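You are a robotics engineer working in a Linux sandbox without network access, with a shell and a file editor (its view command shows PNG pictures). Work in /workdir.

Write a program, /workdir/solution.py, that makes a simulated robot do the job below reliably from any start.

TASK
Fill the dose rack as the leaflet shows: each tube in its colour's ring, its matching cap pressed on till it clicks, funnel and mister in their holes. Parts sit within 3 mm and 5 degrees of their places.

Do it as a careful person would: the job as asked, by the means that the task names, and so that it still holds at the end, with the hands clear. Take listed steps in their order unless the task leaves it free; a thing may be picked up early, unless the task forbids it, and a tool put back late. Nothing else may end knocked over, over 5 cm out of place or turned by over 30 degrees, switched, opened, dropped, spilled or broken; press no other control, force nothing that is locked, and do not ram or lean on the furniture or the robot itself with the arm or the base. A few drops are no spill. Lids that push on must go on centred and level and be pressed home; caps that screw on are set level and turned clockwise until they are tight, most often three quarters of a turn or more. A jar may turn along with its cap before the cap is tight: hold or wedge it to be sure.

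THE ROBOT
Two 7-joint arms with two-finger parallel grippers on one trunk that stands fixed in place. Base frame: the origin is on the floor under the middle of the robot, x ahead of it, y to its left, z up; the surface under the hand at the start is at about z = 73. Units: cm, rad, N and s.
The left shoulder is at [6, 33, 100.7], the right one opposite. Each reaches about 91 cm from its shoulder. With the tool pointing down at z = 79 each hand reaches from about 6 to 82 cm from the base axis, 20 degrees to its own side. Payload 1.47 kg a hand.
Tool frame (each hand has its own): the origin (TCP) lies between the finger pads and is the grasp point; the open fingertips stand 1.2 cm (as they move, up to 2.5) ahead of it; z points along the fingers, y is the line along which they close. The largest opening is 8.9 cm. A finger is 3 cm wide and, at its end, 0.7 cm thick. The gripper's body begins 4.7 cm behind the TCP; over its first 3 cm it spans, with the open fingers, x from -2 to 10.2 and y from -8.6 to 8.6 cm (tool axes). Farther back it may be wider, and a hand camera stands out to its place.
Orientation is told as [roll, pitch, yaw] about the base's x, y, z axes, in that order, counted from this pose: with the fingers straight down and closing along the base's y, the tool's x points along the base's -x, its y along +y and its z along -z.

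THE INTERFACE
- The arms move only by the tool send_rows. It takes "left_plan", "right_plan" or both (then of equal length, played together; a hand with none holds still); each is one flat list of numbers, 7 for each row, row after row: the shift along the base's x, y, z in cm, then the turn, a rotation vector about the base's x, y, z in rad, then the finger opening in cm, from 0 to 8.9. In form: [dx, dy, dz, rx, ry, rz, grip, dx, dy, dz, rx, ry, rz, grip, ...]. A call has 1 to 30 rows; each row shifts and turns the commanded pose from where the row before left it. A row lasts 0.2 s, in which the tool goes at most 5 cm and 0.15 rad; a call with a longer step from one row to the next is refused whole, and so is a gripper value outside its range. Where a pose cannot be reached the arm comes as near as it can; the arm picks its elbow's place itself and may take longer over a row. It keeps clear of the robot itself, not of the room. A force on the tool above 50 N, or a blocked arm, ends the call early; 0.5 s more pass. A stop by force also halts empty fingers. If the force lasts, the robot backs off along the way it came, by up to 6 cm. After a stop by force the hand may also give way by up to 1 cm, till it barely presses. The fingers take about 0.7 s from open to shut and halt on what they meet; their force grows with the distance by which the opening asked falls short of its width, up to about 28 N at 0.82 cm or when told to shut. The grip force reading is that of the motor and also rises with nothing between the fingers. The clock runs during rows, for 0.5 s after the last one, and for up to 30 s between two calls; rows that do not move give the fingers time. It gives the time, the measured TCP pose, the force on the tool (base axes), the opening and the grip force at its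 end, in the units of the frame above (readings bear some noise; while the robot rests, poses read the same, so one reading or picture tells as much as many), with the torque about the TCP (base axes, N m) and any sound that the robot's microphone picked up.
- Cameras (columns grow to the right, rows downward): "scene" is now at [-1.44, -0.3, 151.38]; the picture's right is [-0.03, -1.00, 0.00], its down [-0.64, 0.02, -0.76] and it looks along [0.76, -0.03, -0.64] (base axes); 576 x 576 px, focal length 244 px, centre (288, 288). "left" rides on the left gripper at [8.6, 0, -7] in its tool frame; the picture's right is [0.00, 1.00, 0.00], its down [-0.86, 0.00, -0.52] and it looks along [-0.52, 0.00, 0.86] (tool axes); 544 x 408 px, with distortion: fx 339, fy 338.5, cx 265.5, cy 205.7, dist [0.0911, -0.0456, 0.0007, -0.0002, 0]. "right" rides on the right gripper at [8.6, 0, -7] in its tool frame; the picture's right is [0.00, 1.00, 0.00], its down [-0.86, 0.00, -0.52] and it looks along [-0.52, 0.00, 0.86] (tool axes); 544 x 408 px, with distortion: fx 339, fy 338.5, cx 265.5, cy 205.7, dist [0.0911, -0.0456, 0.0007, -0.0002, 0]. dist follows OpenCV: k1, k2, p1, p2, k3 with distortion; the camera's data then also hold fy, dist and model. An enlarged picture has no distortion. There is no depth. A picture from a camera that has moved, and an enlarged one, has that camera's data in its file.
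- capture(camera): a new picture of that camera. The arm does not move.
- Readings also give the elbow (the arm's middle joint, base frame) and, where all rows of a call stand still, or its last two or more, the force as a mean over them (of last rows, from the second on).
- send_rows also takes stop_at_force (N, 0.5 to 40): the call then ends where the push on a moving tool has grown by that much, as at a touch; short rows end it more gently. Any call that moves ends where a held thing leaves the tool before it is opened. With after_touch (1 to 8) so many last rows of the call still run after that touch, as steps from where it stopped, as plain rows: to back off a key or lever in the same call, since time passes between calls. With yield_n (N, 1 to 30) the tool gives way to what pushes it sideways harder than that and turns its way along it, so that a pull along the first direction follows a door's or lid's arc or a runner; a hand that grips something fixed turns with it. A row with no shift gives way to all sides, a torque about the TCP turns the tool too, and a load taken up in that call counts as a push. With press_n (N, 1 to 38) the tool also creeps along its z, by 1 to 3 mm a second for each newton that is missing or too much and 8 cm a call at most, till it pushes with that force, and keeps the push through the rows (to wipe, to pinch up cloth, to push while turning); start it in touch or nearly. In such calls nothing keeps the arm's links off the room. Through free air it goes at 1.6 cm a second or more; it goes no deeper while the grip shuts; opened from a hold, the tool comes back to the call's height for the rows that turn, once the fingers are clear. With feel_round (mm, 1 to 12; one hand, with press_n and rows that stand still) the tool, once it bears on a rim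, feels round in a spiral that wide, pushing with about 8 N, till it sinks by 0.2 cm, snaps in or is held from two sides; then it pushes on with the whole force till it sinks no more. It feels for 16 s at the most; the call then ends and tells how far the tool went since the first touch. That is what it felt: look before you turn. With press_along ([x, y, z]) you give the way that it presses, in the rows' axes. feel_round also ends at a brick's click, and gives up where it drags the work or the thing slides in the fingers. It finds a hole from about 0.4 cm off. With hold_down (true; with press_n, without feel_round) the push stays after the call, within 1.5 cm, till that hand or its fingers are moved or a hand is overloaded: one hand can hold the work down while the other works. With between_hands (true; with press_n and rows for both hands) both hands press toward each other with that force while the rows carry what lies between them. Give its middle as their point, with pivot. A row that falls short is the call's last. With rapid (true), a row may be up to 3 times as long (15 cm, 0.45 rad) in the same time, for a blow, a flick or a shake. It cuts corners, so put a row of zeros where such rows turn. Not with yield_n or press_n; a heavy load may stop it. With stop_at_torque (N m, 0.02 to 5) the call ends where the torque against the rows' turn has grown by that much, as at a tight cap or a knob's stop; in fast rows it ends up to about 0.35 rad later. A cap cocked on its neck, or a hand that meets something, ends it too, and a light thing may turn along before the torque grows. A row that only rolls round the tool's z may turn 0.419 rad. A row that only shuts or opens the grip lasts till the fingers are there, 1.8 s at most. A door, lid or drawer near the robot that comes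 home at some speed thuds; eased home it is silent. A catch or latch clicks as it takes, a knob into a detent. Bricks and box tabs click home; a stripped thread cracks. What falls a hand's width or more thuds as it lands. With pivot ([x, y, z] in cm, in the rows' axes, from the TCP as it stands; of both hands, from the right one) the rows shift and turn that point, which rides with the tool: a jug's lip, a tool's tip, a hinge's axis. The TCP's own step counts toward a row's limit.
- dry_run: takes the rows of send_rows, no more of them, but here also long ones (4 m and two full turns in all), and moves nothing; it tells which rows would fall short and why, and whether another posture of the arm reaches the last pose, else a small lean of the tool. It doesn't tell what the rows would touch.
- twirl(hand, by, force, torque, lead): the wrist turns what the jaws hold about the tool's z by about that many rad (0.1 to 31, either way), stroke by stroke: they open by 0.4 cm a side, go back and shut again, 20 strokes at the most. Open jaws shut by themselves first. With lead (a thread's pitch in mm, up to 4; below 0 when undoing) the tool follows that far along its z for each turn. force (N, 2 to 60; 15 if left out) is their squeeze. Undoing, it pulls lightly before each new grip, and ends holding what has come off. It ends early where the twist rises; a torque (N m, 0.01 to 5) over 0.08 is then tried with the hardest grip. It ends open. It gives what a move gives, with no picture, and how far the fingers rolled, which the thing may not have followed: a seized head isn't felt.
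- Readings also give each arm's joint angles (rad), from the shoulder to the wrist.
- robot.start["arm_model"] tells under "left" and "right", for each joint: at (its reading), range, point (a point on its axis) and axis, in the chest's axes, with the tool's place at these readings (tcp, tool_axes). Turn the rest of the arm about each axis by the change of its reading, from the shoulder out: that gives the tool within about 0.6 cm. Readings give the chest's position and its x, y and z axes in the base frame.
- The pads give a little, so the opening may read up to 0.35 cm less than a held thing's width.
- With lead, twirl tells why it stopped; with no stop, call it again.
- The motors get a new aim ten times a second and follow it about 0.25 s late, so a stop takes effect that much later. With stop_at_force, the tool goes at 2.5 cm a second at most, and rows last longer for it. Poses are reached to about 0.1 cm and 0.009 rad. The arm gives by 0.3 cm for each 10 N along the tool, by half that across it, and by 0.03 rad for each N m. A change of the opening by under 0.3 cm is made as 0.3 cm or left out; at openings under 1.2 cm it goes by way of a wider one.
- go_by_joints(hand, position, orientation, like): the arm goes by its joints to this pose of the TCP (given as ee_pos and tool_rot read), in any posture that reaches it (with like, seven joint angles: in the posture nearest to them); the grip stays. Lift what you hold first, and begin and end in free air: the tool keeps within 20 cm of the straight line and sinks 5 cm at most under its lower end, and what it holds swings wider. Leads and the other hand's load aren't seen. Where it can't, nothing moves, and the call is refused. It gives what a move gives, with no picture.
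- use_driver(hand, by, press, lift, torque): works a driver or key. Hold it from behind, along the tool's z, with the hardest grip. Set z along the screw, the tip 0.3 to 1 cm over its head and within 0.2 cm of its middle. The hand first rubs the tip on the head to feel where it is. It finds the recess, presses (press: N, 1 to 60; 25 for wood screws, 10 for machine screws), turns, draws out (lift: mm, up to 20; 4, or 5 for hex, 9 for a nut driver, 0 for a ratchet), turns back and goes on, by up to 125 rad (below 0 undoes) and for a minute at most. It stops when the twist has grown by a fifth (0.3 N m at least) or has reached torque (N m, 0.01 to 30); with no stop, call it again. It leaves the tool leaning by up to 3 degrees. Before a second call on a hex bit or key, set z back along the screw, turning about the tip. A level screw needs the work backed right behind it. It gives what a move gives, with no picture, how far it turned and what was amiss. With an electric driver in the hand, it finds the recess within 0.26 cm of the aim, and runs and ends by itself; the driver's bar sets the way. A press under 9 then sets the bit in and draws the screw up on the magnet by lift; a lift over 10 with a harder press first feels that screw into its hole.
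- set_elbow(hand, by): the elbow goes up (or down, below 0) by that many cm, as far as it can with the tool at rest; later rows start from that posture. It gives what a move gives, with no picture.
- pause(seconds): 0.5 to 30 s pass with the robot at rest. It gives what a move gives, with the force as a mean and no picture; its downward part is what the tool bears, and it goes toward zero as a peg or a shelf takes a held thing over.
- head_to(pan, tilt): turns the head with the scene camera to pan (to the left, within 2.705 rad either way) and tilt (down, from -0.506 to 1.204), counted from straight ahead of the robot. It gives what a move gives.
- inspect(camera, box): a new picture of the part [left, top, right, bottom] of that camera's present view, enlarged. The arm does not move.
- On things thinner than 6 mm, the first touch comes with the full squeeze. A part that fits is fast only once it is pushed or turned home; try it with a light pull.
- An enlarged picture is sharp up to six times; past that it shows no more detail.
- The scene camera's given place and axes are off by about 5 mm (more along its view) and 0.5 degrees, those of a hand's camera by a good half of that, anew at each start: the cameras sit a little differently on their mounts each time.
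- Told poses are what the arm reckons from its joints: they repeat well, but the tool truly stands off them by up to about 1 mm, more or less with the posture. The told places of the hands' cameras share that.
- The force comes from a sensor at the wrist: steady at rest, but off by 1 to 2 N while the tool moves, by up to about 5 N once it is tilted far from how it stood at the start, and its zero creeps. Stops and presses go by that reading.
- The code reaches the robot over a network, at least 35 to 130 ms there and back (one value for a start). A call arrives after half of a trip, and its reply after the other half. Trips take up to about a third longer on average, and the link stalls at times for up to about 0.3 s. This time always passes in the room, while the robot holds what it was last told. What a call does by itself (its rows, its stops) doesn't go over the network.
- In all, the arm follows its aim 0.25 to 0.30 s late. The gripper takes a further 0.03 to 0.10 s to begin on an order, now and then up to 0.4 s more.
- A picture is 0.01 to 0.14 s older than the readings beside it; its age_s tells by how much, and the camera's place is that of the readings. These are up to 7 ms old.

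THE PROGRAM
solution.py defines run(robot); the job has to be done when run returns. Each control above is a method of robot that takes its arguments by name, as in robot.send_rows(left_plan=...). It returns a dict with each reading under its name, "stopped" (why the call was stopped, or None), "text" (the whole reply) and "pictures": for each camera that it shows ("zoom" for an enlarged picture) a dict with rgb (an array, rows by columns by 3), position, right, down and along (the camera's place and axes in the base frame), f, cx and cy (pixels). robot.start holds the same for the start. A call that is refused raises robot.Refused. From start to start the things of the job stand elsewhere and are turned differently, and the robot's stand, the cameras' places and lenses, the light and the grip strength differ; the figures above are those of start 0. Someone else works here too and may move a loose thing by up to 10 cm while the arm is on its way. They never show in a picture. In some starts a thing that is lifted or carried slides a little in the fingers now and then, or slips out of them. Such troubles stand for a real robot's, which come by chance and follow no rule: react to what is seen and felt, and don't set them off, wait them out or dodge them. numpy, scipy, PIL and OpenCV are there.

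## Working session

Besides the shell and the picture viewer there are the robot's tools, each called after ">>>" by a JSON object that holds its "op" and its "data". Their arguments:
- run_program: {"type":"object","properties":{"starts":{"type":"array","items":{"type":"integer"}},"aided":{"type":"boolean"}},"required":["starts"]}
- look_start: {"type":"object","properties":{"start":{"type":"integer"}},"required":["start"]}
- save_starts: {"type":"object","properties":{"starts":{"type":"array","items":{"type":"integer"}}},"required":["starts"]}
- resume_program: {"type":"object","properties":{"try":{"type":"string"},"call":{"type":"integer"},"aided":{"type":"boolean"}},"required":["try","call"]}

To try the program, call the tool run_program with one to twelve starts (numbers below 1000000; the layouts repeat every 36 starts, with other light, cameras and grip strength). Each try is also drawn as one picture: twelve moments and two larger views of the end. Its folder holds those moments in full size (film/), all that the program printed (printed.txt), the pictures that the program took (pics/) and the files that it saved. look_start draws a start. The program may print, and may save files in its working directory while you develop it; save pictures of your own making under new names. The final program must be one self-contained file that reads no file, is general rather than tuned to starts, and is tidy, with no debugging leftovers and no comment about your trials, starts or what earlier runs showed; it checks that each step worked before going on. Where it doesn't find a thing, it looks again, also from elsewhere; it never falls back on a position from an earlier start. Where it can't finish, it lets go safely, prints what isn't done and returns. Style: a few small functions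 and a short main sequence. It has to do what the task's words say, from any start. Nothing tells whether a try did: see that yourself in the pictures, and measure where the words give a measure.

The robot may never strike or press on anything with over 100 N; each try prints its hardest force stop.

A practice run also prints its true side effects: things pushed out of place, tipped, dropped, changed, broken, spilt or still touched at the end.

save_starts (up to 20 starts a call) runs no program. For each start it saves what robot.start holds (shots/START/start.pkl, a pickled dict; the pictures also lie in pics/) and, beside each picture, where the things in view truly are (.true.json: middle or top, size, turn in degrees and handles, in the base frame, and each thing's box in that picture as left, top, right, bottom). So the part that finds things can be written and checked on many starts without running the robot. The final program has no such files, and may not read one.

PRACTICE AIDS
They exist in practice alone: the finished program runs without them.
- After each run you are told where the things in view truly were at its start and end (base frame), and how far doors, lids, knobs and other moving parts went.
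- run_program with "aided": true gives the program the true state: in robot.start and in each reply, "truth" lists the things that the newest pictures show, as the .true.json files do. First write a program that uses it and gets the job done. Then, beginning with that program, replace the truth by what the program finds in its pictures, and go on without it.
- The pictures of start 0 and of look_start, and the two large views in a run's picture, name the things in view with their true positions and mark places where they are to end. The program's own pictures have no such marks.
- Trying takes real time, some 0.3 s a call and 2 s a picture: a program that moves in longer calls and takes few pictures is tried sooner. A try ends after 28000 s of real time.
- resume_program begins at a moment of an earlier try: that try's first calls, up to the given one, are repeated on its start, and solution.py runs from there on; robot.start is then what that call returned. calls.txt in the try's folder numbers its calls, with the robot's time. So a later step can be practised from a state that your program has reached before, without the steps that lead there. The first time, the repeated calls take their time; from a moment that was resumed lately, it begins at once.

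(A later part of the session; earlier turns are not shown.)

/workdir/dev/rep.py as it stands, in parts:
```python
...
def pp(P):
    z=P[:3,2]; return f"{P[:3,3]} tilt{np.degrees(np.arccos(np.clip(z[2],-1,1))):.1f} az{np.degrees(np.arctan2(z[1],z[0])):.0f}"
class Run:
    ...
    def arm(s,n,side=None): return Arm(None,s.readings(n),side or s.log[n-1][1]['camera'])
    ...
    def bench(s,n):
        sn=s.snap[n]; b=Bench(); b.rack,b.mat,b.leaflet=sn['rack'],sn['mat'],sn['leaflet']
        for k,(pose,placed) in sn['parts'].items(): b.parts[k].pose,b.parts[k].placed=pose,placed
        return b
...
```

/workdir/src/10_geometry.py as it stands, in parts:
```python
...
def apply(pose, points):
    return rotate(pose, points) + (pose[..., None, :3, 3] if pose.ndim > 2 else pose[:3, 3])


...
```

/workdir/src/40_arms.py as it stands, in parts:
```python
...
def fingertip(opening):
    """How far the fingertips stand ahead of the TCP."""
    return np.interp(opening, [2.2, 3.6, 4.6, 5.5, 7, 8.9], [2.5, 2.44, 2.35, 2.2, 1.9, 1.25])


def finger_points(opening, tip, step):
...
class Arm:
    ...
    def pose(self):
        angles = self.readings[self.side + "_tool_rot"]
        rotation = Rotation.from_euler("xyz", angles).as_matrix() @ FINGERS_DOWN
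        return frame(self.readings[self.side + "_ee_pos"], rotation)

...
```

```bash
cd /workdir && cat src/70_cell.py && cat src/80_trips.py
```

```text
# ---------------------------------------------------------------- getting about and looking

class Cell:
    """The robot at its bench: it gets about, and keeps what is known of the bench up to date."""

    def __init__(self, robot):
        self.robot, self.readings = robot, dict(robot.start)
        self.arms = [Arm(robot, self.readings, side) for side in ("left", "right")]
        self.cameras, self.bench, self.scene = Cameras(robot), Bench(), None

    def travel(self, arm, goal):
        """Goes up, across over whatever may stand on the table, and down; False if it had to stop."""
        points = arm.points
        start, end = raised(np.array([arm.pose, goal]), points, OVER_ALL)
        for limit in (99, 72, 66, 60):
            inner = [shifted(pose, [min(limit - pose[0, 3], 0), 0, 0]) for pose in (start, end)]
            across = raised(arm.path([*inner, end], start=start), points, OVER_ALL)
            if self.bench.leaflet is None or self.bench.clear_of_leaflet(apply(across, points)):
                break
        return arm.follow(np.concatenate([arm.path([start]), across[1:], arm.path([goal], start=end)[1:]]))

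    def park(self):
        for arm in self.arms:
            for _ in range(3):
                if arm.is_at(arm.park_pose(), 2):
                    arm.unwind()
                    break
                self.travel(arm, arm.park_pose())

    def look(self, arm):
        view = self.cameras.look(arm.side, self.scene)
        view.shade = HAND_SHADE
        view.fingers = [apply(arm.pose, finger_points(arm.opening, fingertip(arm.opening), .25))]
        return view

    def look_round(self, targets, distance, count):
        """So many views of each of a hand's targets, for one hand after the other."""
        views = []
        for arm, points in zip(self.arms, targets):
            arm.grip = WIDE
            for point in points:
                for pose in viewpoints(Space(self.bench), arm, point, distance, count):
                    if arm.can_follow([pose]) and self.travel(arm, pose):
                        views.append(self.look(arm))
            self.park()
        return views

    def find_furnishings(self):
        """Finds the rack, the mat and the leaflet; the head turns a little for each new try."""
        for pan in (0, .15, -.15):
            self.readings.update(self.robot.head_to(pan=pan, tilt=.87))
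            self.scene = self.cameras.look("scene")
            if self.bench.find_rack(self.scene) and self.bench.find_mat(self.scene):
                self.bench.find_leaflet(self.scene)
                return True
        return False

    def calibrate(self):
        """Shows the rack to all cameras till they agree on where it is."""
        for _ in range(3):
            self.park()
            if not self.find_furnishings():
                continue
            views = [*self.look_round([[self.bench.rack[:3, 3]]] * 2, 26, 3), self.scene]
            racks = [self.bench.rack_in(view, 1)[0] for view in views]
            rack, misfit = self.cameras.calibrate(views, racks, self.bench.footing())
            if misfit < MOST_MISFIT and self.bench.find_mat(self.scene):
                self.bench.set_rack(rack)
                return True
            self.cameras.mounts = dict.fromkeys(self.cameras.mounts, np.eye(4))
        return False

    def survey(self):
        """Checks that everything is still where it was, and seeks what is not, ever more widely."""
        bench = self.bench
        self.park()
        self.scene = self.cameras.look("scene")
        if not (bench.track_rack(self.scene, .5) or self.find_furnishings()):
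            return False
        bench.find_leaflet(self.scene)
        bench.forget(bench.gone(self.scene))
        for earlier, (spots, thresholds) in enumerate(SEARCHES):
            sought = [part for part in bench.parts.values() if part.pose is None and part.searches <= earlier]
            if sought:
                targets = [[np.array([bench.mat[0, 3] + x, y * arm.sign, TABLE]) for x, y in spots]
                           for arm in self.arms]
                bench.find_parts([self.scene, *self.look_round(targets, 42, 1)], sought, thresholds)
        return True


# ---------------------------------------------------------------- handling

def holding(trip):
    return trip.arm.grip == 0 and abs(trip.arm.opening - 2 * trip.part.band[0]) < .4


def set_held(trip, pose, leeway):
    """Notes that the part in the hand is at this pose, save that the jaws centre it within some leeway."""
    grip = np.linalg.inv(pose) @ trip.arm.pose
    aside = grip[:2, 3] @ grip[:2, 1]
    trip.grip = shifted(grip, -aside * (abs(aside) > leeway) * grip[:3, 1])
    trip.arm.load = apply(np.linalg.inv(trip.grip), trip.part.shape.hull[::7])


def held_pose(trip):
    return trip.arm.pose @ np.linalg.inv(trip.grip)


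def let_go(trip, play):
    trip.arm.set_grip(min(max(trip.arm.opening, 2 * trip.part.band[0]) + play, WIDE))
    trip.arm.load = np.empty((0, 3))


def descend(arm, goal, level, force):
    """Goes over the goal at this level, then gently down to it; False if it touched something first."""
    arm.move(raised(goal, arm.points, level), speed=2)
    return arm.move(goal, speed=.5, stop_at_force=force)


def approach(cell, trip, opening):
    """Looks at the part from close by, and brings the fingers to it if all is as planned."""
    arm, part, bench = trip.arm, trip.part, cell.bench
    arm.grip = opening
    lookout = raised(trip.take @ frame([0, 0, -4]), arm.points, OVER_LOOSE)
    if not (cell.travel(arm, lookout) and bench.confirm(cell.look(arm), part)):
        return False
    takes = shifted(aimed(part.pose, trip.grip, trip.take), np.outer([0, .15, .3, .45], UP))
    points = gripper_points(opening - .3, fingertip(2 * part.band[0]))
    takes = takes[Space(bench, part).cramp(arm, takes, points) < np.inf]
    return len(takes) > 0 and descend(arm, takes[0], OVER_LOOSE, 5) and arm.is_at(takes[0], .4)


def roll(cell, trip):
    """Touches the top of a lying part and strokes across it; the next survey finds where it went."""
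    arm = trip.arm
    if not approach(cell, trip, 0):
        return False
    touched = not arm.move(shifted(arm.pose, -1.5 * UP), speed=.25, stop_at_force=3)
    if touched:
        arm.move(shifted(arm.pose, (trip.leave - trip.take)[:3, 3]), speed=.25, press_n=6, press_along=(-UP).tolist())
    arm.move(shifted(arm.pose, UP), speed=.25)
    cell.bench.forget([trip.part])
    return touched


def fetch(cell, trip):
    """Grips the part; False if it is not in the fingers."""
    arm, part = trip.arm, trip.part
    if not approach(cell, trip, 2 * part.band[0] + GRASP_PLAY):
        return False
    arm.set_grip(0)
    if not holding(trip):
        let_go(trip, GRASP_PLAY)
        cell.bench.forget([part])
        return False
    set_held(trip, part.pose, 0)
    return arm.move(shifted(arm.pose, cell.bench.sidestep(part.cloud)), speed=.5)


def measure_grip(view, trip):
    """Sees how the part sits in the fingers now; False if it is not made out."""
    shape, tool, pose = trip.part.shape, trip.arm.pose, held_pose(trip)
    axes = tool[:3, :3]
    view.screen([])
    steady, match = best_fit([view], shape, pose[None], [.3, .2, .15, .005, .01, .005], axes)
    slides = grid(steps(-1, 1, .5), [0], steps(-1, 2, .5), [0], steps(-.45, .45, .15), [0])
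    poses = nudged(pose, slides @ np.kron(np.eye(2), axes.T), apply(tool, 1.5 * UP))
    slid, better = best_fit([view], shape, promising(view, shape, poses, 12), [.5, .2, .5, .01, .1, .01], axes)
    pose, match = (slid, better) if better > match + .03 + .08 * distance(shape, steady, slid) else (steady, match)
    if match > .07:
        set_held(trip, pose, .22)
    return match > .07


def sight_seat(cell, trip):
    """Measures the held part and its place in one picture; gives that place, or None."""
    bench, part, view = cell.bench, trip.part, cell.look(trip.arm)
    if not measure_grip(view, trip):
        return None
    part.pose = held_pose(trip)
    rack, share = bench.rack_in(view, .12)
    if share < .4:
        return None
    tube = bench.tube_of(part)
    if tube is None:
        return rack @ part.slot
    view.screen(bench.clouds(tube) + view.fingers)
    poses = fit([view], tube.shape, (rack @ tube.slot)[None], [.06, .06, .01, .004, .004, .004], reaches=(.3, .15, .08))
    if agreement(view, tube.shape, poses)[0] < .3:
        return bench.forget([tube])
    return poses[0] @ np.linalg.inv(tube.slot) @ part.slot


def gap(trip, seat):
    """How far the held part still is from its seat, along the way in."""
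    return (held_pose(trip)[:3, 3] - seat[:3, 3]) @ seat[:3, 2]


def over(trip, seat, height):
    """The tool's pose that holds the part so far out of its seat."""
    return aimed(seat @ frame(height * UP), trip.grip, trip.leave)


def as_planned(trip, seat):
    """Whether the gripper will be where room for it was found, when the part is seated."""
    points = trip.arm.points[trip.arm.points[:, 2] > -11]
    return np.linalg.norm(apply(over(trip, seat, 0), points) - apply(trip.leave, points), axis=1).max() < 1


def press(trip, seat, force, **options):
    rows = np.tile([0, 0, 0, 0, 0, 0, trip.arm.grip], (8, 1))
    trip.arm.send(rows, press_n=force, press_along=(-seat[:3, 2]).tolist(), **options)


def push_in(trip, seat):
    """Lowers the held part into its seat by feel, and presses a cap till it clicks; True if it is home."""
    arm, part = trip.arm, trip.part
    arm.sounds = ""
    arm.move(over(trip, seat, part.sunk + .3), over(trip, seat, -.9), speed=.3, stop_at_force=4)
    if holding(trip) and abs(gap(trip, seat) - part.sunk) < .4:
        press(trip, seat, 8, feel_round=4)
    if holding(trip) and .3 < gap(trip, seat) < part.sunk - .3:
        press(trip, seat, 10)
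    for force in (16, 27, 38):
        if not (holding(trip) and -.8 < gap(trip, seat) < .45):
            break
        if not part.is_cap:
            return True
        press(trip, seat, force)
        if "snap" in arm.sounds:
            return True
    return "snap" in arm.sounds


def insert(cell, trip):
    """Brings the held part to its place, measuring from above and again from close by; True if it is home."""
    arm, part = trip.arm, trip.part
    if not cell.travel(arm, raised(trip.leave, arm.points, OVER_ALL)):
        return False
    seat = sight_seat(cell, trip)
    if seat is None or not as_planned(trip, seat) or not descend(arm, over(trip, seat, part.sunk + .6), OVER_ALL, 4):
        return False
    seat = sight_seat(cell, trip)
    if seat is None or not as_planned(trip, seat):
        return False
    if push_in(trip, seat):
        return True
    arm.move(shifted(arm.pose, (part.sunk + 1 - gap(trip, seat)) * seat[:3, 2]), speed=.5)
    return False


def set_down(cell, trip):
    """Sets the held part on the table, as gently as a touch."""
    arm = trip.arm
    if holding(trip) and cell.travel(arm, raised(trip.leave, arm.points, OVER_ALL)):
        measure_grip(cell.look(arm), trip)
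    leave = aimed(trip.stop, trip.grip, trip.leave)
    if holding(trip) and descend(arm, shifted(leave, .6 * UP), OVER_ALL, 3):
        arm.move(shifted(arm.pose, -6 * UP), speed=.25, stop_at_force=3)
    lost = not holding(trip)
    let_go(trip, GRASP_PLAY)
    trip.part.pose = cell.bench.settled(trip.part, held_pose(trip))
    if lost:
        cell.bench.forget([trip.part])


def deliver(cell, trip):
    """Takes the held part where the trip leads; plans anew if that fails, and last puts it back."""
    arm, part, bench = trip.arm, trip.part, cell.bench
    planned, back = trip, replace(trip, leave=trip.take, stop=part.pose)
    for attempts_left in (2, 1, 0):
        if trip.stop is not None:
            break
        if insert(cell, trip):
            part.placed, part.pose = True, bench.seat(part)
            let_go(trip, RELEASE_PLAY)
            return True
        back.grip, takes = trip.grip, [(arm, trip.grip[None], np.zeros(1), arm.pose[None])]
        trip = holding(trip) and attempts_left and Planner(bench, cell.arms, part).best(takes) or back
    set_down(cell, trip)
    return trip is planned


def work(cell, stages):
    """Makes trips till these stages are done. Parts for which there is no trip are sought afresh, once."""
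    bench = cell.bench
    for _ in range(2):
        while cell.survey() and (trip := next_trip(bench, cell.arms, stages)):
            centre = trip.part.centre
            trip.part.trips += 1
            if not (roll(cell, trip) if trip.rolls else fetch(cell, trip) and deliver(cell, trip)):
                trip.part.failures.append((centre, trip.take))
        if not bench.left_over(stages):
            break
        for part in bench.left_over(stages):
            bench.forget([part])
            part.failures.clear()


def run(robot):
    cell = Cell(robot)
    if cell.calibrate():
        for count in range(len(STAGES)):
            work(cell, STAGES[:count + 1])
    cell.park()
    names = [part.name for part in cell.bench.left_over(STAGES)]
    print("Not done: " + ", ".join(names) if names else "The rack is filled.")
```

```bash
cd /workdir && cat src/50_bench.py && cat src/35_parts.py
```

```text
# ---------------------------------------------------------------- the bench

def painted_pixels(view, paint, pitch):
    pixels = grid(*(np.arange(4, size - 4, pitch) for size in view.size))
    return pixels[likeness(view.sample(pixels), PAINTS[paint]) > .6]


def on_table(points):
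    return (points[:, 0] > 15) & (points[:, 0] < 98) & (abs(points[:, 1]) < 72)


def margin_within(board, pose, points):
    return np.min(board.half - abs(apply(np.linalg.inv(pose), points)[..., :2]), -1)


def distance(shape, a, b):
    """The most by which a point of a shape's axis differs between two poses."""
    ends = [[0, 0, 0], 2 * shape.middle]
    return np.linalg.norm(apply(a, ends) - apply(b, ends), axis=-1).max(-1)


def find_board(view, shape, paint, z, yaws, spread):
    """Seeks a board round the middle of its paint, which other things of that colour may draw aside."""
    points = view.on_level(painted_pixels(view, paint, 6), z)
    points = points[on_table(points)]
    if not len(points):
        return None, 0
    spots = np.median(points, 0) + grid(*(steps(-r, r, 1) for r in 6 + shape.half / 3), [0])
    poses = frame(spots[:, None], turn(np.outer(yaws, UP))).reshape(-1, 4, 4)
    reaches = shape.half.max() / np.array([5, 5, 10, 10, 20, 30])
    poses = fit([view], shape, promising(view, shape, poses, 20), spread, reaches=reaches)
    return best_fit([view], shape, poses, spread)


class Bench:
    """What is known of the things on the table."""

    def __init__(self):
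        self.parts = all_parts()
        self.rack = self.mat = self.leaflet = None

    def known(self):
        return [part for part in self.parts.values() if part.pose is not None]

    def left_over(self, stages):
        return [self.parts[name] for stage in stages for name in stage if not self.parts[name].placed]

    def clouds(self, *without):
        fixed = [apply(pose, shape.hull) for pose, shape in ((self.rack, RACK), (self.leaflet, LEAFLET))
                 if pose is not None and shape not in without]
        return fixed + [part.cloud for part in self.known() if part not in without]

    def level(self, points):
        ground = TABLE + MAT_THICKNESS * (margin_within(MAT, self.mat, points) > 0)
        return np.where(margin_within(RACK, self.rack, points) > 0, self.rack[2, 3], ground)

    def footing(self):
        """The level of the rack's upper two feet; the others may stand beside the mat."""
        return TABLE + MAT_THICKNESS * (margin_within(MAT, self.mat, apply(self.rack, RACK_FEET)) > 0).any()

    def open_ground(self, points):
        """Whether points lie over the table and not in or behind the leaflet."""
        _, across, ahead = apply(np.linalg.inv(self.leaflet), points).T
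        return on_table(points) & ((abs(across) > LEAFLET.half[1]) | (ahead > 2))

    def set_rack(self, pose):
        self.rack = pose
        for part in self.parts.values():
            if part.placed:
                part.pose = self.seat(part)

    def clear_of_leaflet(self, points):
        along, across, ahead = np.moveaxis(apply(np.linalg.inv(self.leaflet), points), -1, 0)
        return ((abs(across) > LEAFLET.half[1] + 3) | (along > LEAFLET.half[0] + 3) | (ahead > 2)).all()

    def sidestep(self, points):
        """A shift that draws a thing out from under the leaflet's edge, if it lies there."""
        _, across, ahead = apply(np.linalg.inv(self.leaflet), points).T
        caught = ((abs(across) < LEAFLET.half[1] + 1) & (ahead < 0)).any()
        return caught * (UP + np.sign(across.mean()) * self.leaflet[:3, 1])

    def pending(self, stage):
        """The parts of one of the leaflet's stages that can be worked on now."""
        return [part for part in self.left_over([stage]) if part.pose is not None and part.trips < MOST_TRIPS
                and (self.tube_of(part) is None or self.tube_of(part).placed)]

    def tube_of(self, part):
        return self.parts[part.name.replace("cap", "tube")] if part.is_cap else None

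    def seat(self, part):
        return self.rack @ part.slot

    def forget(self, parts):
        for part in parts:
            part.pose, part.placed, part.searches = None, False, 0

    def rack_in(self, view, doubt):
        """The rack's pose by one picture, within about so many cm of where it was, and how well it agrees."""
        view.screen(self.clouds(RACK) + view.fingers)
        ticks = steps(-doubt, doubt, 1) if doubt >= 1 else [0]
        poses = fit([view], RACK, shifted(self.rack, grid(ticks, ticks, [0])),
                    doubt * np.array([1, 1, .5, .02, .02, .05]))
        shares = agreement(view, RACK, poses)
        return poses[np.argmax(shares)], shares.max()

    def find_rack(self, view):
        view.screen([])
        pose, match = find_board(view, RACK, "walnut", TABLE + MAT_THICKNESS + RACK_HEIGHT,
                                 np.arange(72) * np.pi / 36, [2, 2, .3, .03, .03, .2])
        if match > .1:
            self.set_rack(pose)
        return match > .1 and self.track_rack(view, 1)

    def track_rack(self, view, doubt):
        pose, share = self.rack_in(view, doubt)
        if share > .55 and np.linalg.norm(apply(pose, RACK.hull) - apply(self.rack, RACK.hull), axis=1).max() > .4:
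            self.set_rack(pose)
        return share > .55

    def find_mat(self, view):
        view.screen([])
        self.mat, match = find_board(view, MAT, "mat", TABLE + MAT_THICKNESS, steps(-.12, .12, .03),
                                     [6, 6, .01, 1e-4, 1e-4, .1])
        return match > .15

    def find_leaflet(self, view):
        """Finds the leaflet, which leans back behind the mat, in a picture rid of its print and shading."""
        view.screen(self.clouds(LEAFLET))
        plain = copy(view)
        plain.rgb = np.minimum(cv2.morphologyEx(view.rgb, cv2.MORPH_CLOSE, np.ones((5, 5))), 1.4)
        leaning = self.mat @ frame([27, 0, 12.2], turn([0, -np.pi / 3, 0]))
        poses = shifted(leaning, grid(steps(-4, 5, .5), steps(-20, 20, .5), [0]))
        self.leaflet = best_fit([plain], LEAFLET, promising(plain, LEAFLET, poses, 30), [2, 2, .01, .001, .001, .1])[0]

    def guesses(self, view, part):
        """Likely poses of a part anywhere in a picture, however it may rest."""
        scale = view.f / (view.eye[2] - TABLE) * .7
        pixels = painted_pixels(view, part.paint, .6 * scale)
        if part.is_grey:
            pixels = pixels[view.stands_out(pixels, scale)]
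        if part.paint == "metal":
            pixels = pixels[self.open_ground(view.on_level(pixels, TABLE)) & view.sees(pixels, 999)]
        for tilt in part.tilts:
            rests = part.rests(tilt, 16)
            marks = apply(rests, [part.mark * UP])
            spots = view.on_level(pixels, marks[0, 0, 2] + self.rack[2, 3])
            for _ in range(2):
                spots = view.on_level(pixels, marks[0, 0, 2] + np.maximum(self.level(spots), self.mat[2, 3]))
            spots = view.on_level(pixels, marks[0, 0, 2] + self.level(spots))
            spots = spots[self.open_ground(spots) & view.sees(*view.project(spots))]
            on_rack = margin_within(RACK, self.rack, spots) > -1.5
            for some, keep in ((spots[~on_rack], 6), (spots[on_rack], 3)):
                yield promising(view, part.shape, shifted(rests[:, None], some - marks).reshape(-1, 4, 4), keep)

    def settled(self, part, pose):
        """The nearest pose in which a part rests flat on the ground."""
        axis, centre = pose[:3, 2], apply(pose, part.shape.middle)
        tilt = min(part.tilts, key=lambda tilt: abs(tilt - angle_between(axis, UP)))
        spot = frame([*centre[:2], self.level(centre)], turn(np.arctan2(axis[1], axis[0]) * UP))
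        return spot @ part.rests(tilt, 1)[0]

    def clashes(self, part, poses):
        """Whether the part would be inside another one, a stud of the mat or the table, at these poses."""
        clouds = apply(poses, part.shape.hull[::3])
        inside = sum(other.shape.contains(apply(np.linalg.inv(other.pose), clouds))
                     for other in self.known() if other is not part) + np.zeros(clouds.shape[:2])
        to_studs = np.linalg.norm(apply(poses, [part.shape.middle]) - apply(self.mat, STUD_CENTRES), axis=-1)
        return (inside.mean(1) > .03) | (to_studs.min(1) < 1.4) | (clouds[..., 2].min(1) < TABLE - .4)

    def refit(self, views, part, poses):
        """The best fit near these poses: flat on the ground, unless the pictures say otherwise."""
        poses = fit(views, part.shape, poses, part.unrest)
        matches = score(views, part.shape, poses)[0] * ~self.clashes(part, poses)
        loose, loose_match = poses[np.argmax(matches)], matches.max()
        flat, match = best_fit(views, part.shape, self.settled(part, loose)[None], [.7, .7, .03, .003, .003, .1])
        cloud = apply(flat, part.shape.hull)
        possible = np.mean(self.level(cloud) > cloud[:, 2] + .3) < .02 and not self.clashes(part, flat[None])[0]
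        return (flat, match) if possible and match > .87 * loose_match else (loose, loose_match)

    def find_part(self, views, part):
        """The pose that best explains the pictures, on the table or fallen into its own place.

        The ring of its own colour counts as a blind spot, since it may pass for the part.
        """
        rings = [apply(self.rack, circle(2.1, 0, 40) + [*centre, 0])
                 for colour, centre in RINGS.items() if colour == part.paint]
        for view in views:
            view.screen(self.clouds(part) + view.fingers + [(ring + view.eye) / 2 for ring in rings])
        poses = np.vstack([poses for view in views for poses in self.guesses(view, part)])
        loose = self.refit(views, part, poses) if len(poses) else (None, 0)
        seated = best_fit(views, part.shape, self.seat(part)[None], [.05, .05, .05, .005, .005, .005])
        return seated if seated[1] > .9 * loose[1] else loose

    def find_parts(self, views, parts, thresholds):
        """Finds the plainest first, so that it is known what hides the rest."""
        for least in thresholds:
            for part in parts:
                if part.pose is None:
                    pose, match = self.find_part(views, part)
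                    if match > least:
                        part.pose = pose
                        part.placed = not part.is_cap and distance(part.shape, pose, self.seat(part)) < .3
        for part in parts:
            part.searches += part.pose is None

    def confirm(self, view, part):
        """Measures a part by a close view; False if it or something near it is not where it was."""
        view.screen(self.clouds(part) + view.fingers)
        poses = shifted(part.pose, grid([-.7, 0, .7], [-.7, 0, .7], [0]))
        pose, match = self.refit([view], part, poses)
        gone = [part]
        if match > (.55 if part.is_grey else .35):
            part.pose = pose
            gone = self.gone(view)
        self.forget(gone)
        return not gone

    def gone(self, view):
        """The parts that a picture should show where they were, and does not."""
        result = []
        for part in self.known():
            if not (part.placed and part.is_cap) and view.inside(view.project(part.centre)[0]):
                view.screen(self.clouds(part) + view.fingers)
                pose = fit([view], part.shape, part.pose[None], np.multiply(part.unrest, .4), reaches=(.5, .2, .1))
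                match, sight = score([view], part.shape, pose)
                least = .3 if part.is_grey and not part.placed else .08
                if sight[0] > .6 and (match[0] < least or distance(part.shape, pose[0], part.pose) > 1.2):
                    result.append(part)
        return result


# ---------------------------------------------------------------- parts

@dataclass(eq=False)
class Part:
    name: str
    shape: Lathe
    paint: str
    mark: float             # the height of the middle of that paint
    bands: list             # where it is gripped: a radius and two heights; the last one serves when it is upturned
    tilts: tuple            # of its axis, at rest
    slot: np.ndarray        # its place in the rack's frame
    sunk: float             # how far it goes into that place
    pose: np.ndarray = None
    placed: bool = False
    trips: int = 0
    searches: int = 0
    failures: list = field(default_factory=list)    # where it lay and how the tool stood, in trips that failed

    @property
    def is_cap(self):
        return self.name.endswith("cap")

    @property
    def is_grey(self):
        """The bare table may half pass for such a part."""
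        return self.paint in ("white", "metal")

    @property
    def is_upturned(self):
        return self.pose[2, 2] < -.8

    @property
    def band(self):
        return self.bands[-1 if self.is_upturned else 0]

    @property
    def cloud(self):
        return apply(self.pose, self.shape.hull)

    @property
    def centre(self):
        return apply(self.pose, self.shape.middle)

    @property
    def unrest(self):
        """How far its true pose may be from a resting one: caps often lean on the mat's edge."""
        return [1, 1, .3, .3, .3, .3] if self.is_cap else [1, 1, .2, .06, .06, .3]

    def rests(self, tilt, headings):
        """Poses in which it rests on the plane z = 0 with its middle over the origin."""
        poses = spins(headings if 0 < tilt < 3 else 1) @ frame(rotation=turn([0, tilt, 0]))
        feet = -apply(poses, [self.shape.middle])[:, 0]
        feet[:, 2] = -apply(poses, self.shape.hull)[..., 2].min(1)
        return shifted(poses, feet)


def all_parts():
    lying, over = np.pi / 2, np.pi
    parts = []
    for colour, (x, y) in RINGS.items():
        parts += [Part(f"{colour} tube", tube_shape(colour), colour, 6.2, [(1.8, 0, 8.4)], (0, lying),
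                       frame([x, y, -HOLE_DEPTH]), HOLE_DEPTH),
                  Part(f"{colour} cap", cap_shape(colour), colour, 1.5, [(1.94, .72, 2)], (0, lying, over),
                       frame([x, y, 7.7 - HOLE_DEPTH]), .7)]
    slots = {name: frame([x, y, -HOLE_DEPTH]) for name, (x, y, _) in PLAIN_HOLES.items()}
    parts += [Part("mister", MISTER, "amber", 2.4, [(1.08, 0, 5)], (0, lying), slots["mister"], HOLE_DEPTH),
              Part("funnel", FUNNEL, "metal", 4.6, [(2.8, 4.6, 5.67), (1.35, 0, 2.55)], (0, 1.265, over),
                   slots["funnel"], HOLE_DEPTH)]
    return {part.name: part for part in parts}
```

```bash
cd /workdir && cat dev/sh.sh dev/rep.py dev/ends.py dev/odd.py dev/build.sh; . dev/sh.sh; show 027_start1028 180 197 260
```

```text
show () 
{ 
    awk -v a=$2 -v b=$3 '{n=substr($1,2)+0} n>=a&&n<=b' runs/$1/log.txt | cut -c1-${4:-250}
}
exec(open('/workdir/dev/vis.py').read())
import pickle,re,os
np.set_printoptions(precision=2,suppress=True,linewidth=200)
def pp(P):
    z=P[:3,2]; return f"{P[:3,3]} tilt{np.degrees(np.arccos(np.clip(z[2],-1,1))):.1f} az{np.degrees(np.arctan2(z[1],z[0])):.0f}"
class Run:
    def __init__(s,name):
        s.dir=glob.glob(f'/workdir/runs/{name}*')[0] if not os.path.isdir('/workdir/runs/'+name) else '/workdir/runs/'+name
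        d=pickle.load(open(s.dir+'/replies.pkl','rb')); s.start,s.log=d[:2]; s.snap=d[2] if len(d)>2 else None
        s.files={int(os.path.basename(f).split('_')[0]):f for f in glob.glob(s.dir+'/pics/*zoom.png')}
        s.num={}; k=0
        zs=sorted(s.files); 
        for i,(name,kw,rep) in enumerate(s.log):
            if name=='inspect' and k<len(zs): s.num[i+1]=zs[k]; k+=1
    def pic(s,n):
        name,kw,rep=s.log[n-1]; p=dict(rep['pictures']['zoom']); p['rgb']=np.array(Image.open(s.files[s.num[n]]).convert('RGB')); return p
    def readings(s,n):
        r=dict(s.start)
        for name,kw,rep in s.log[:n]:
            if isinstance(rep,dict) and name not in('dry_run',): r.update({k:v for k,v in rep.items() if k!='pictures'})
        return r
    def arm(s,n,side=None): return Arm(None,s.readings(n),side or s.log[n-1][1]['camera'])
    def view(s,n,mount=None,grey=None):
        cam=s.log[n-1][1]['camera']; p=s.pic(n)
        if cam=='scene':
            t=[s.pic(n-2),s.pic(n-1),p]; p={**t[0],'rgb':np.hstack([x['rgb'] for x in t])}
        sn=s.snap[n] if s.snap else s.cams[cam]
        v=View(cam,p,sn['mount'] if mount is None else mount,sn['grey'] if grey is None else grey)
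        if cam!='scene':
            a=s.arm(n); v.shade=.4; v.tool=a.pose; v.fingers=[apply(a.pose,finger_points(a.opening,fingertip(a.opening),.25))]
        return v
    def bench(s,n):
        sn=s.snap[n]; b=Bench(); b.rack,b.mat,b.leaflet=sn['rack'],sn['mat'],sn['leaflet']
        for k,(pose,placed) in sn['parts'].items(): b.parts[k].pose,b.parts[k].placed=pose,placed
        return b
class Stop(BaseException): pass
class Replay:
    class Refused(Exception): pass
    def __init__(s,run,upto): s.R,s.n,s.upto,s.start=run,0,upto,run.start
    def __getattr__(s,name):
        def call(**kw):
            s.n+=1
            if s.n>s.upto: raise Stop()
            nm,k,rep=s.R.log[s.n-1]; assert nm==name,(s.n,nm,name)
            if isinstance(rep,str): raise s.Refused(rep)
            return {**rep,'pictures':{'zoom':s.R.pic(s.n)}} if name=='inspect' else rep
        return call
def hsv_stats(v,shape,P,out,key=''):
    pts,w,paint=shape.skin(P[None],v.eye); px,d=v.project(pts); ok=((w>.15)&v.sees(px,d))[0]
    hsv=cv2.cvtColor(v.sample(px[0]).reshape(1,-1,3),cv2.COLOR_RGB2HSV)[0]
    for name,pt in PAINTS.items():
        m=ok&(paint==pt).all(1)
        if m.sum()>3 and name!='plug':
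            h=(hsv[m,0]-pt[0]+180)%360-180+pt[0]; out.setdefault((name,key),[]).append([np.median(h),np.median(hsv[m,1]),np.median(hsv[m,2])])
def show_stats(out):
    for k,v in sorted(out.items()):
        q=np.percentile(v,[3,50,97],axis=0).T; print(f'{k[0]:7}{k[1]:10} n{len(v):3} h',q[0].round(),'s',q[1],'v',q[2],PAINTS[k[0]])
def held_prior(R,n):
    v=R.view(n); name,grip,take,leave=R.snap[n]['trip']; b=R.bench(n); return v,b,b.parts[name],v.tool@np.linalg.inv(grip)
def gamma(v):
    import copy; v=copy.copy(v); v.rgb=np.clip(v.rgb,0,9)**.7*1.1; return v
def looks(R,a=0,b=1e9): return [n for n in sorted(R.snap) if a<=n<=b and R.snap[n]['camera']!='scene' and R.arm(n).opening<8.5]
# contact sheet of the last scene tile (middle) of each run of a batch
import glob,sys,json,os
import numpy as np
from PIL import Image,ImageDraw
ims=[]
for d in sorted(glob.glob('/workdir/runs/'+sys.argv[1]+'*')):
    fs=sorted(glob.glob(d+'/pics/*zoom.png'),key=lambda f:int(os.path.basename(f).split('_')[0]))[-3:]
    im=np.hstack([np.array(Image.open(f).convert('RGB')) for f in fs])
    hsv=np.array(Image.fromarray(im).convert('HSV')).astype(int)
    m=(hsv[...,0]>185)&(hsv[...,0]<215)&(hsv[...,1]>90)&(hsv[...,2]>60); m[:120]=0
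    y,x=np.median(np.nonzero(m),1).astype(int); x=int(np.clip(x+30,210,im.shape[1]-210)); y=int(np.clip(y+30,150,im.shape[0]-150))
    c=Image.fromarray(im[y-150:y+150,x-210:x+210]); ImageDraw.Draw(c).text((4,4),d.split('_')[-1],fill='yellow'); ims.append(np.array(c))
while len(ims)%4: ims.append(0*ims[0])
Image.fromarray(np.vstack([np.hstack(ims[i:i+4]) for i in range(0,len(ims),4)])).save('/workdir/mine/m.png')
import sys,re,subprocess
# only the unusual trips
out=subprocess.run([sys.executable,'/workdir/dev/sum.py',*sys.argv[1:]],capture_output=True,text=True).stdout
for l in out.splitlines():
    l=re.sub(r' UNWIND@\d+','',l); l=re.sub(r'( f)+(?=\s|$)',' f',l)
    if ':' in l and not l.startswith('=='):
        h,t=l.split(':',1); rest=re.sub(r' (c0\.[5-9]\d?|g\.[4-9]\d|p\d\d|<snap>|IN-?0\.[0-2]\d?)(?=\s|$)','',t).strip()
        c=re.search(r' c(\d+\.\d)',h)
        if not rest and c and float(c[1])<6: continue
    print(l[:260])
#!/bin/sh
# dev/build.sh [final] : concatenates src into solution.py
cd /workdir; cat src/*.py > solution.py; [ "$1" = final ] || cat ${TAIL:-dev/tail.py} >> solution.py
python -c "import ast;ast.parse(open('/workdir/solution.py').read())" && wc -l solution.py
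[180 t369 r493]   fetch True 3.87 [-0.2   0.01  3.22] tilt170.2 az-1
[182 t374 r499]   grip True [-0.21  0.01  3.33] tilt170.1 az-1 0.80 | [-0.3  -0.    3.42] tilt169.5 az0 0.81 |
[182 t374 r499]   rack r [56.6   2.54 77.47] tilt0.2 az144 0.83
[182 t374 r499]   seat [59.54 14.17 82.95] tilt0.5 az179 held [59.48 14.13 86.9 ] tilt0.6 az-157
[184 t377 r502]    send r {'stop_at_force': 4}  [59.44, 13.8, 87.67] F [0.2, -0.1, -0.2] o 3.87 []
[185 t377 r503]   grip True [-0.18  0.02  3.31] tilt170.2 az-1 0.84 | [-0.15  0.02  3.31] tilt171.0 az-2 0.85 |
[185 t377 r503]   rack r [56.61  2.57 77.51] tilt0.2 az151 0.8
[185 t377 r503]   seat [59.59 14.21 83.  ] tilt0.2 az164 held [59.61 14.18 84.38] tilt1.1 az-167
[186 t380 r506]    send r {'stop_at_force': 4} STOP [59.45, 13.85, 86.36] F [0.2, -0.2, 0.8] o 3.87 []
[187 t382 r509]    send r {'press_n': 16}  [59.63, 13.98, 86.35] F [-2.8, -2.5, 16.2] o 3.87 []
[188 t385 r513]    send r {'press_n': 27}  [59.71, 14.11, 86.23] F [-6.1, -5.3, 26.9] o 3.87 ['heard: snap']
[188 t385 r513]   INSERT True gap -0.06 [59.87 14.54 82.95] tilt1.5 az-127
[190 t392 r520]    send r {}  [31.7, -54.19, 99.43] F [0.1, 0.0, -0.1] o 4.64 ['heard: pop']
[192 t395 r522]    UNWIND right [-0.457, -0.501, -0.182, 2.347, -0.091, 1.288, -0.304]
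[195 t395 r524]   rack s [56.61  2.45 77.5 ] tilt0.1 az172 0.93
```

```bash
cd /workdir && cat > /tmp/a.py <<'E'
exec(open('/workdir/dev/rep.py').read())
R=Run('027_start1028')
for n in (188,189,190):
    name,kw,rep=R.log[n-1]
    print(n,name,{k:(np.array(v).reshape(-1,7) if 'plan' in k else v) for k,v in kw.items()})
    print(rep['text'][:900])
b=R.bench(185)
print('rack',R.snap[185]['rack'])
for k in ('purple cap','green cap','purple tube','green tube'): print(k,pp(b.parts[k].pose),b.parts[k].placed)
a=R.arm(189,'right'); print(a.pose); print(a.opening)
P=apply(a.pose,finger_points(a.opening,fingertip(a.opening),.25))
d=np.linalg.norm((P-b.parts['purple cap'].pose[:3,3])[:,:2],axis=1)
m=P[:,2]<85.1
print('min radial dist of finger pts below 85.1 to purple axis',d[m].min(),'lowest',P[:,2].min())
E
python /tmp/a.py; ls runs/027_start1028; grep -n "pop" -r runs/027_start1028/*.txt | cut -c1-200
```

```text
188 send_rows {'right_plan': array([[0, 0, 0, 0, 0, 0, 0],
       [0, 0, 0, 0, 0, 0, 0],
       [0, 0, 0, 0, 0, 0, 0],
       [0, 0, 0, 0, 0, 0, 0],
       [0, 0, 0, 0, 0, 0, 0],
       [0, 0, 0, 0, 0, 0, 0],
       [0, 0, 0, 0, 0, 0, 0],
       [0, 0, 0, 0, 0, 0, 0]]), 'press_n': 27, 'press_along': [0.003760362508107955, -0.0010738408843525755, -0.9999923532405446]}
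time: 384.7
left_ee_pos: [31.73, 53.98, 100.98]
left_tool_rot: [0.002, 0.005, -3.14]
left_ft_force: [0.0, 0.4, -0.2]
left_mean force: [-0.06, 0.24, -0.16]
left_torque: [-0.08, -0.03, -0.01]
left_opening: 4.64
left_grasp_force: 0.1
left_joint angles: [-0.415, -0.51, -0.225, 2.384, -0.11, 1.257, -0.576]
left_elbow: [-3.5, 30.1, 128.81]
right_ee_pos: [59.71, 14.11, 86.23]
right_tool_rot: [0.007, 0.195, -1.831]
right_ft_force: [-6.1, -5.3, 26.9]
right_mean force: [-5.27, -4.7, 24.05]
right_torque: [-0.04, 0.28, 0.01]
right_opening: 3.87
right_grasp_force: 27.9
right_joint angles: [0.752, 0.857, -0.103, 1.131, 0.222, 1.004, -0.726]
right_elbow: [25.0, -15.9, 115.91]
right joints allow a turn about the tool's z of: [4.014, -2.618]
chest position: [-0.05, -0.02, 100.7]
chest axes: [[1.0, 0.0, 0.0007], [0.0, 1.0, 0.0003], [-0.0007, -0.0003, 1.0]]
head pan, tilt: [0.0, 0.871]
heard: snap
189 send_rows {'right_plan': array([[0.  , 0.  , 0.  , 0.  , 0.  , 0.  , 4.68]])}
time: 386.6
left_ee_pos: [31.8, 54.01, 100.92]
left_tool_rot: [0.002, 0.004, -3.14]
left_ft_force: [-0.1, 0.0, -0.2]
left_mean force: [-0.04, 0.05, -0.18]
left_torque: [-0.03, -0.04, -0.02]
left_opening: 4.64
left_grasp_force: 0.0
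left_joint angles: [-0.415, -0.51, -0.225, 2.384, -0.11, 1.257, -0.576]
left_elbow: [-3.5, 30.1, 128.81]
right_ee_pos: [59.71, 14.09, 86.24]
right_tool_rot: [0.002, 0.195, -1.831]
right_ft_force: [0.2, -0.2, 0.2]
right_mean force: [0.14, -0.06, 0.07]
right_torque: [0.02, 0.02, -0.01]
right_opening: 4.64
right_grasp_force: 0.1
right_joint angles: [0.747, 0.855, -0.098, 1.131, 0.22, 1.007, -0.726]
right_elbow: [25.1, -16.02, 116.01]
right joints allow a turn about the tool's z of: [4.014, -2.618]
chest position: [0.0, 0.0, 100.71]
chest axes: [[1.0, 0.0, 0.0], [0.0, 1.0, 0.0], [0.0, 0.0, 1.0]]
head pan, tilt: [0.0, 0.871]
190 send_rows {'right_plan': array([[ 0.  ,  0.  ,  3.36,  0.  ,  0.  ,  0.  ,  4.68],
       [-0.73, -1.79,  0.33, -0.  ,  0.01, -0.03,  4.68],
       [-1.46, -3.58,  0.65, -0.01,  0.01, -0.07,  4.68],
       [-1.46, -3.58,  0.65, -0.01,  0.01, -0.07,  4.68],
       [-1.46, -3.58,  0.65, -0.01,  0.01, -0.07,  4.68],
       [-1.46, -3.58,  0.65, -0.01,  0.01, -0.07,  4.68],
       [-1.46, -3.58,  0.65, -0.01,  0.01, -0.07,  4.68],
       [-1.46, -3.58,  0.65, -0.01,  0.01, -0.07,  4.68],
       [-1.46, -3.58,  0.65, -0.01,  0.01, -0.07,  4.68],
       [-1.46, -3.58,  0.65, -0.01,  0.01, -0.07,  4.68],
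       [-1.46, -3.58,  0.65, -0.01,  0.01, -0.07,  4.68],
       [-1.46, -3.58,  0.65, -0.01,  0.01, -0.07,  4.68],
       [-1.46, -3.58,  0.65, -0.01,  0.01, -0.07,  4.68],
       [-1.46, -3.58,  0.65, -0.01,  0.01, -0.07,  4.68],
       [-1.46, -3.58,  0.65, -0.01,  0.01, -0.07,  4.68],
       [-1.46, -3.58,  0.65, -0.01,  0.01, -0.07,  4.68],
       [-1.46, -3.58,  0.65, -0.01,  0.01, -0.07,  4.68],
       [-1.46, -3.58,  0.65, -0.01,  0.  , -0.07,  4.68],
       [-1.46, -3.58,  0.65, -0.01,  0.  , -0.07,  4.68],
       [-1.46, -3.58,  0.65, -0.01,  0.  , -0.07,  4.68],
       [-0.73, -1.79,  0.33, -0.  ,  0.  , -0.03,  4.68],
       [ 0.  ,  0.  ,  0.  ,  0.  ,  0.  ,  0.  ,  4.68]])}
time: 391.7
left_ee_pos: [31.8, 54.0, 100.92]
left_tool_rot: [0.002, 0.004, -3.14]
left_ft_force: [0.0, 0.1, -0.2]
left_torque: [-0.03, -0.02, -0.02]
left_opening: 4.64
left_grasp_force: 0.1
left_joint angles: [-0.415, -0.51, -0.225, 2.384, -0.11, 1.257, -0.576]
left_elbow: [-3.5, 30.1, 128.81]
right_ee_pos: [31.7, -54.19, 99.43]
right_tool_rot: [-0.005, -0.023, -3.095]
right_ft_force: [0.1, 0.0, -0.1]
right_torque: [0.03, 0.01, -0.01]
right_opening: 4.64
right_grasp_force: 0.2
right_joint angles: [0.103, -0.606, -0.644, 2.388, -0.368, 1.302, -0.387]
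right_elbow: [-6.9, -37.49, 127.21]
right joints allow a turn about the tool's z of: [3.84, -3.665]
chest position: [0.0, 0.0, 100.71]
chest axes: [[1.0, -0.0001, 0.0], [0.0001, 1.0, 0.0], [0.0, 0.0, 1.0]]
head pan, tilt: [0.0, 0.871]
heard: pop
rack [[ 1.   -0.   -0.   56.58]
 [ 0.    1.    0.    2.47]
 [ 0.   -0.    1.   77.54]
 [ 0.    0.    0.    1.  ]]
purple cap [59.56  8.38 83.04] tilt0.2 az154 True
green cap [59.48 14.13 86.9 ] tilt0.6 az-157 False
purple tube [59.58  8.37 75.34] tilt0.2 az154 True
green tube [59.58 14.07 75.33] tilt0.2 az154 True
[[ 0.25  0.97  0.05 59.71]
 [ 0.95 -0.26  0.19 14.09]
 [ 0.19  0.   -0.98 86.24]
 [ 0.    0.    0.    1.  ]]
4.64
min radial dist of finger pts below 85.1 to purple axis 4.318991855952931 lowest 83.63481923903188
calls.txt
film
film.png
log.txt
pics
printed.txt
replies.pkl
solution.py
runs/027_start1028/log.txt:159:[190 t392 r520]    send r {}  [31.7, -54.19, 99.43] F [0.1, 0.0, -0.1] o 4.64 ['heard: pop']
```

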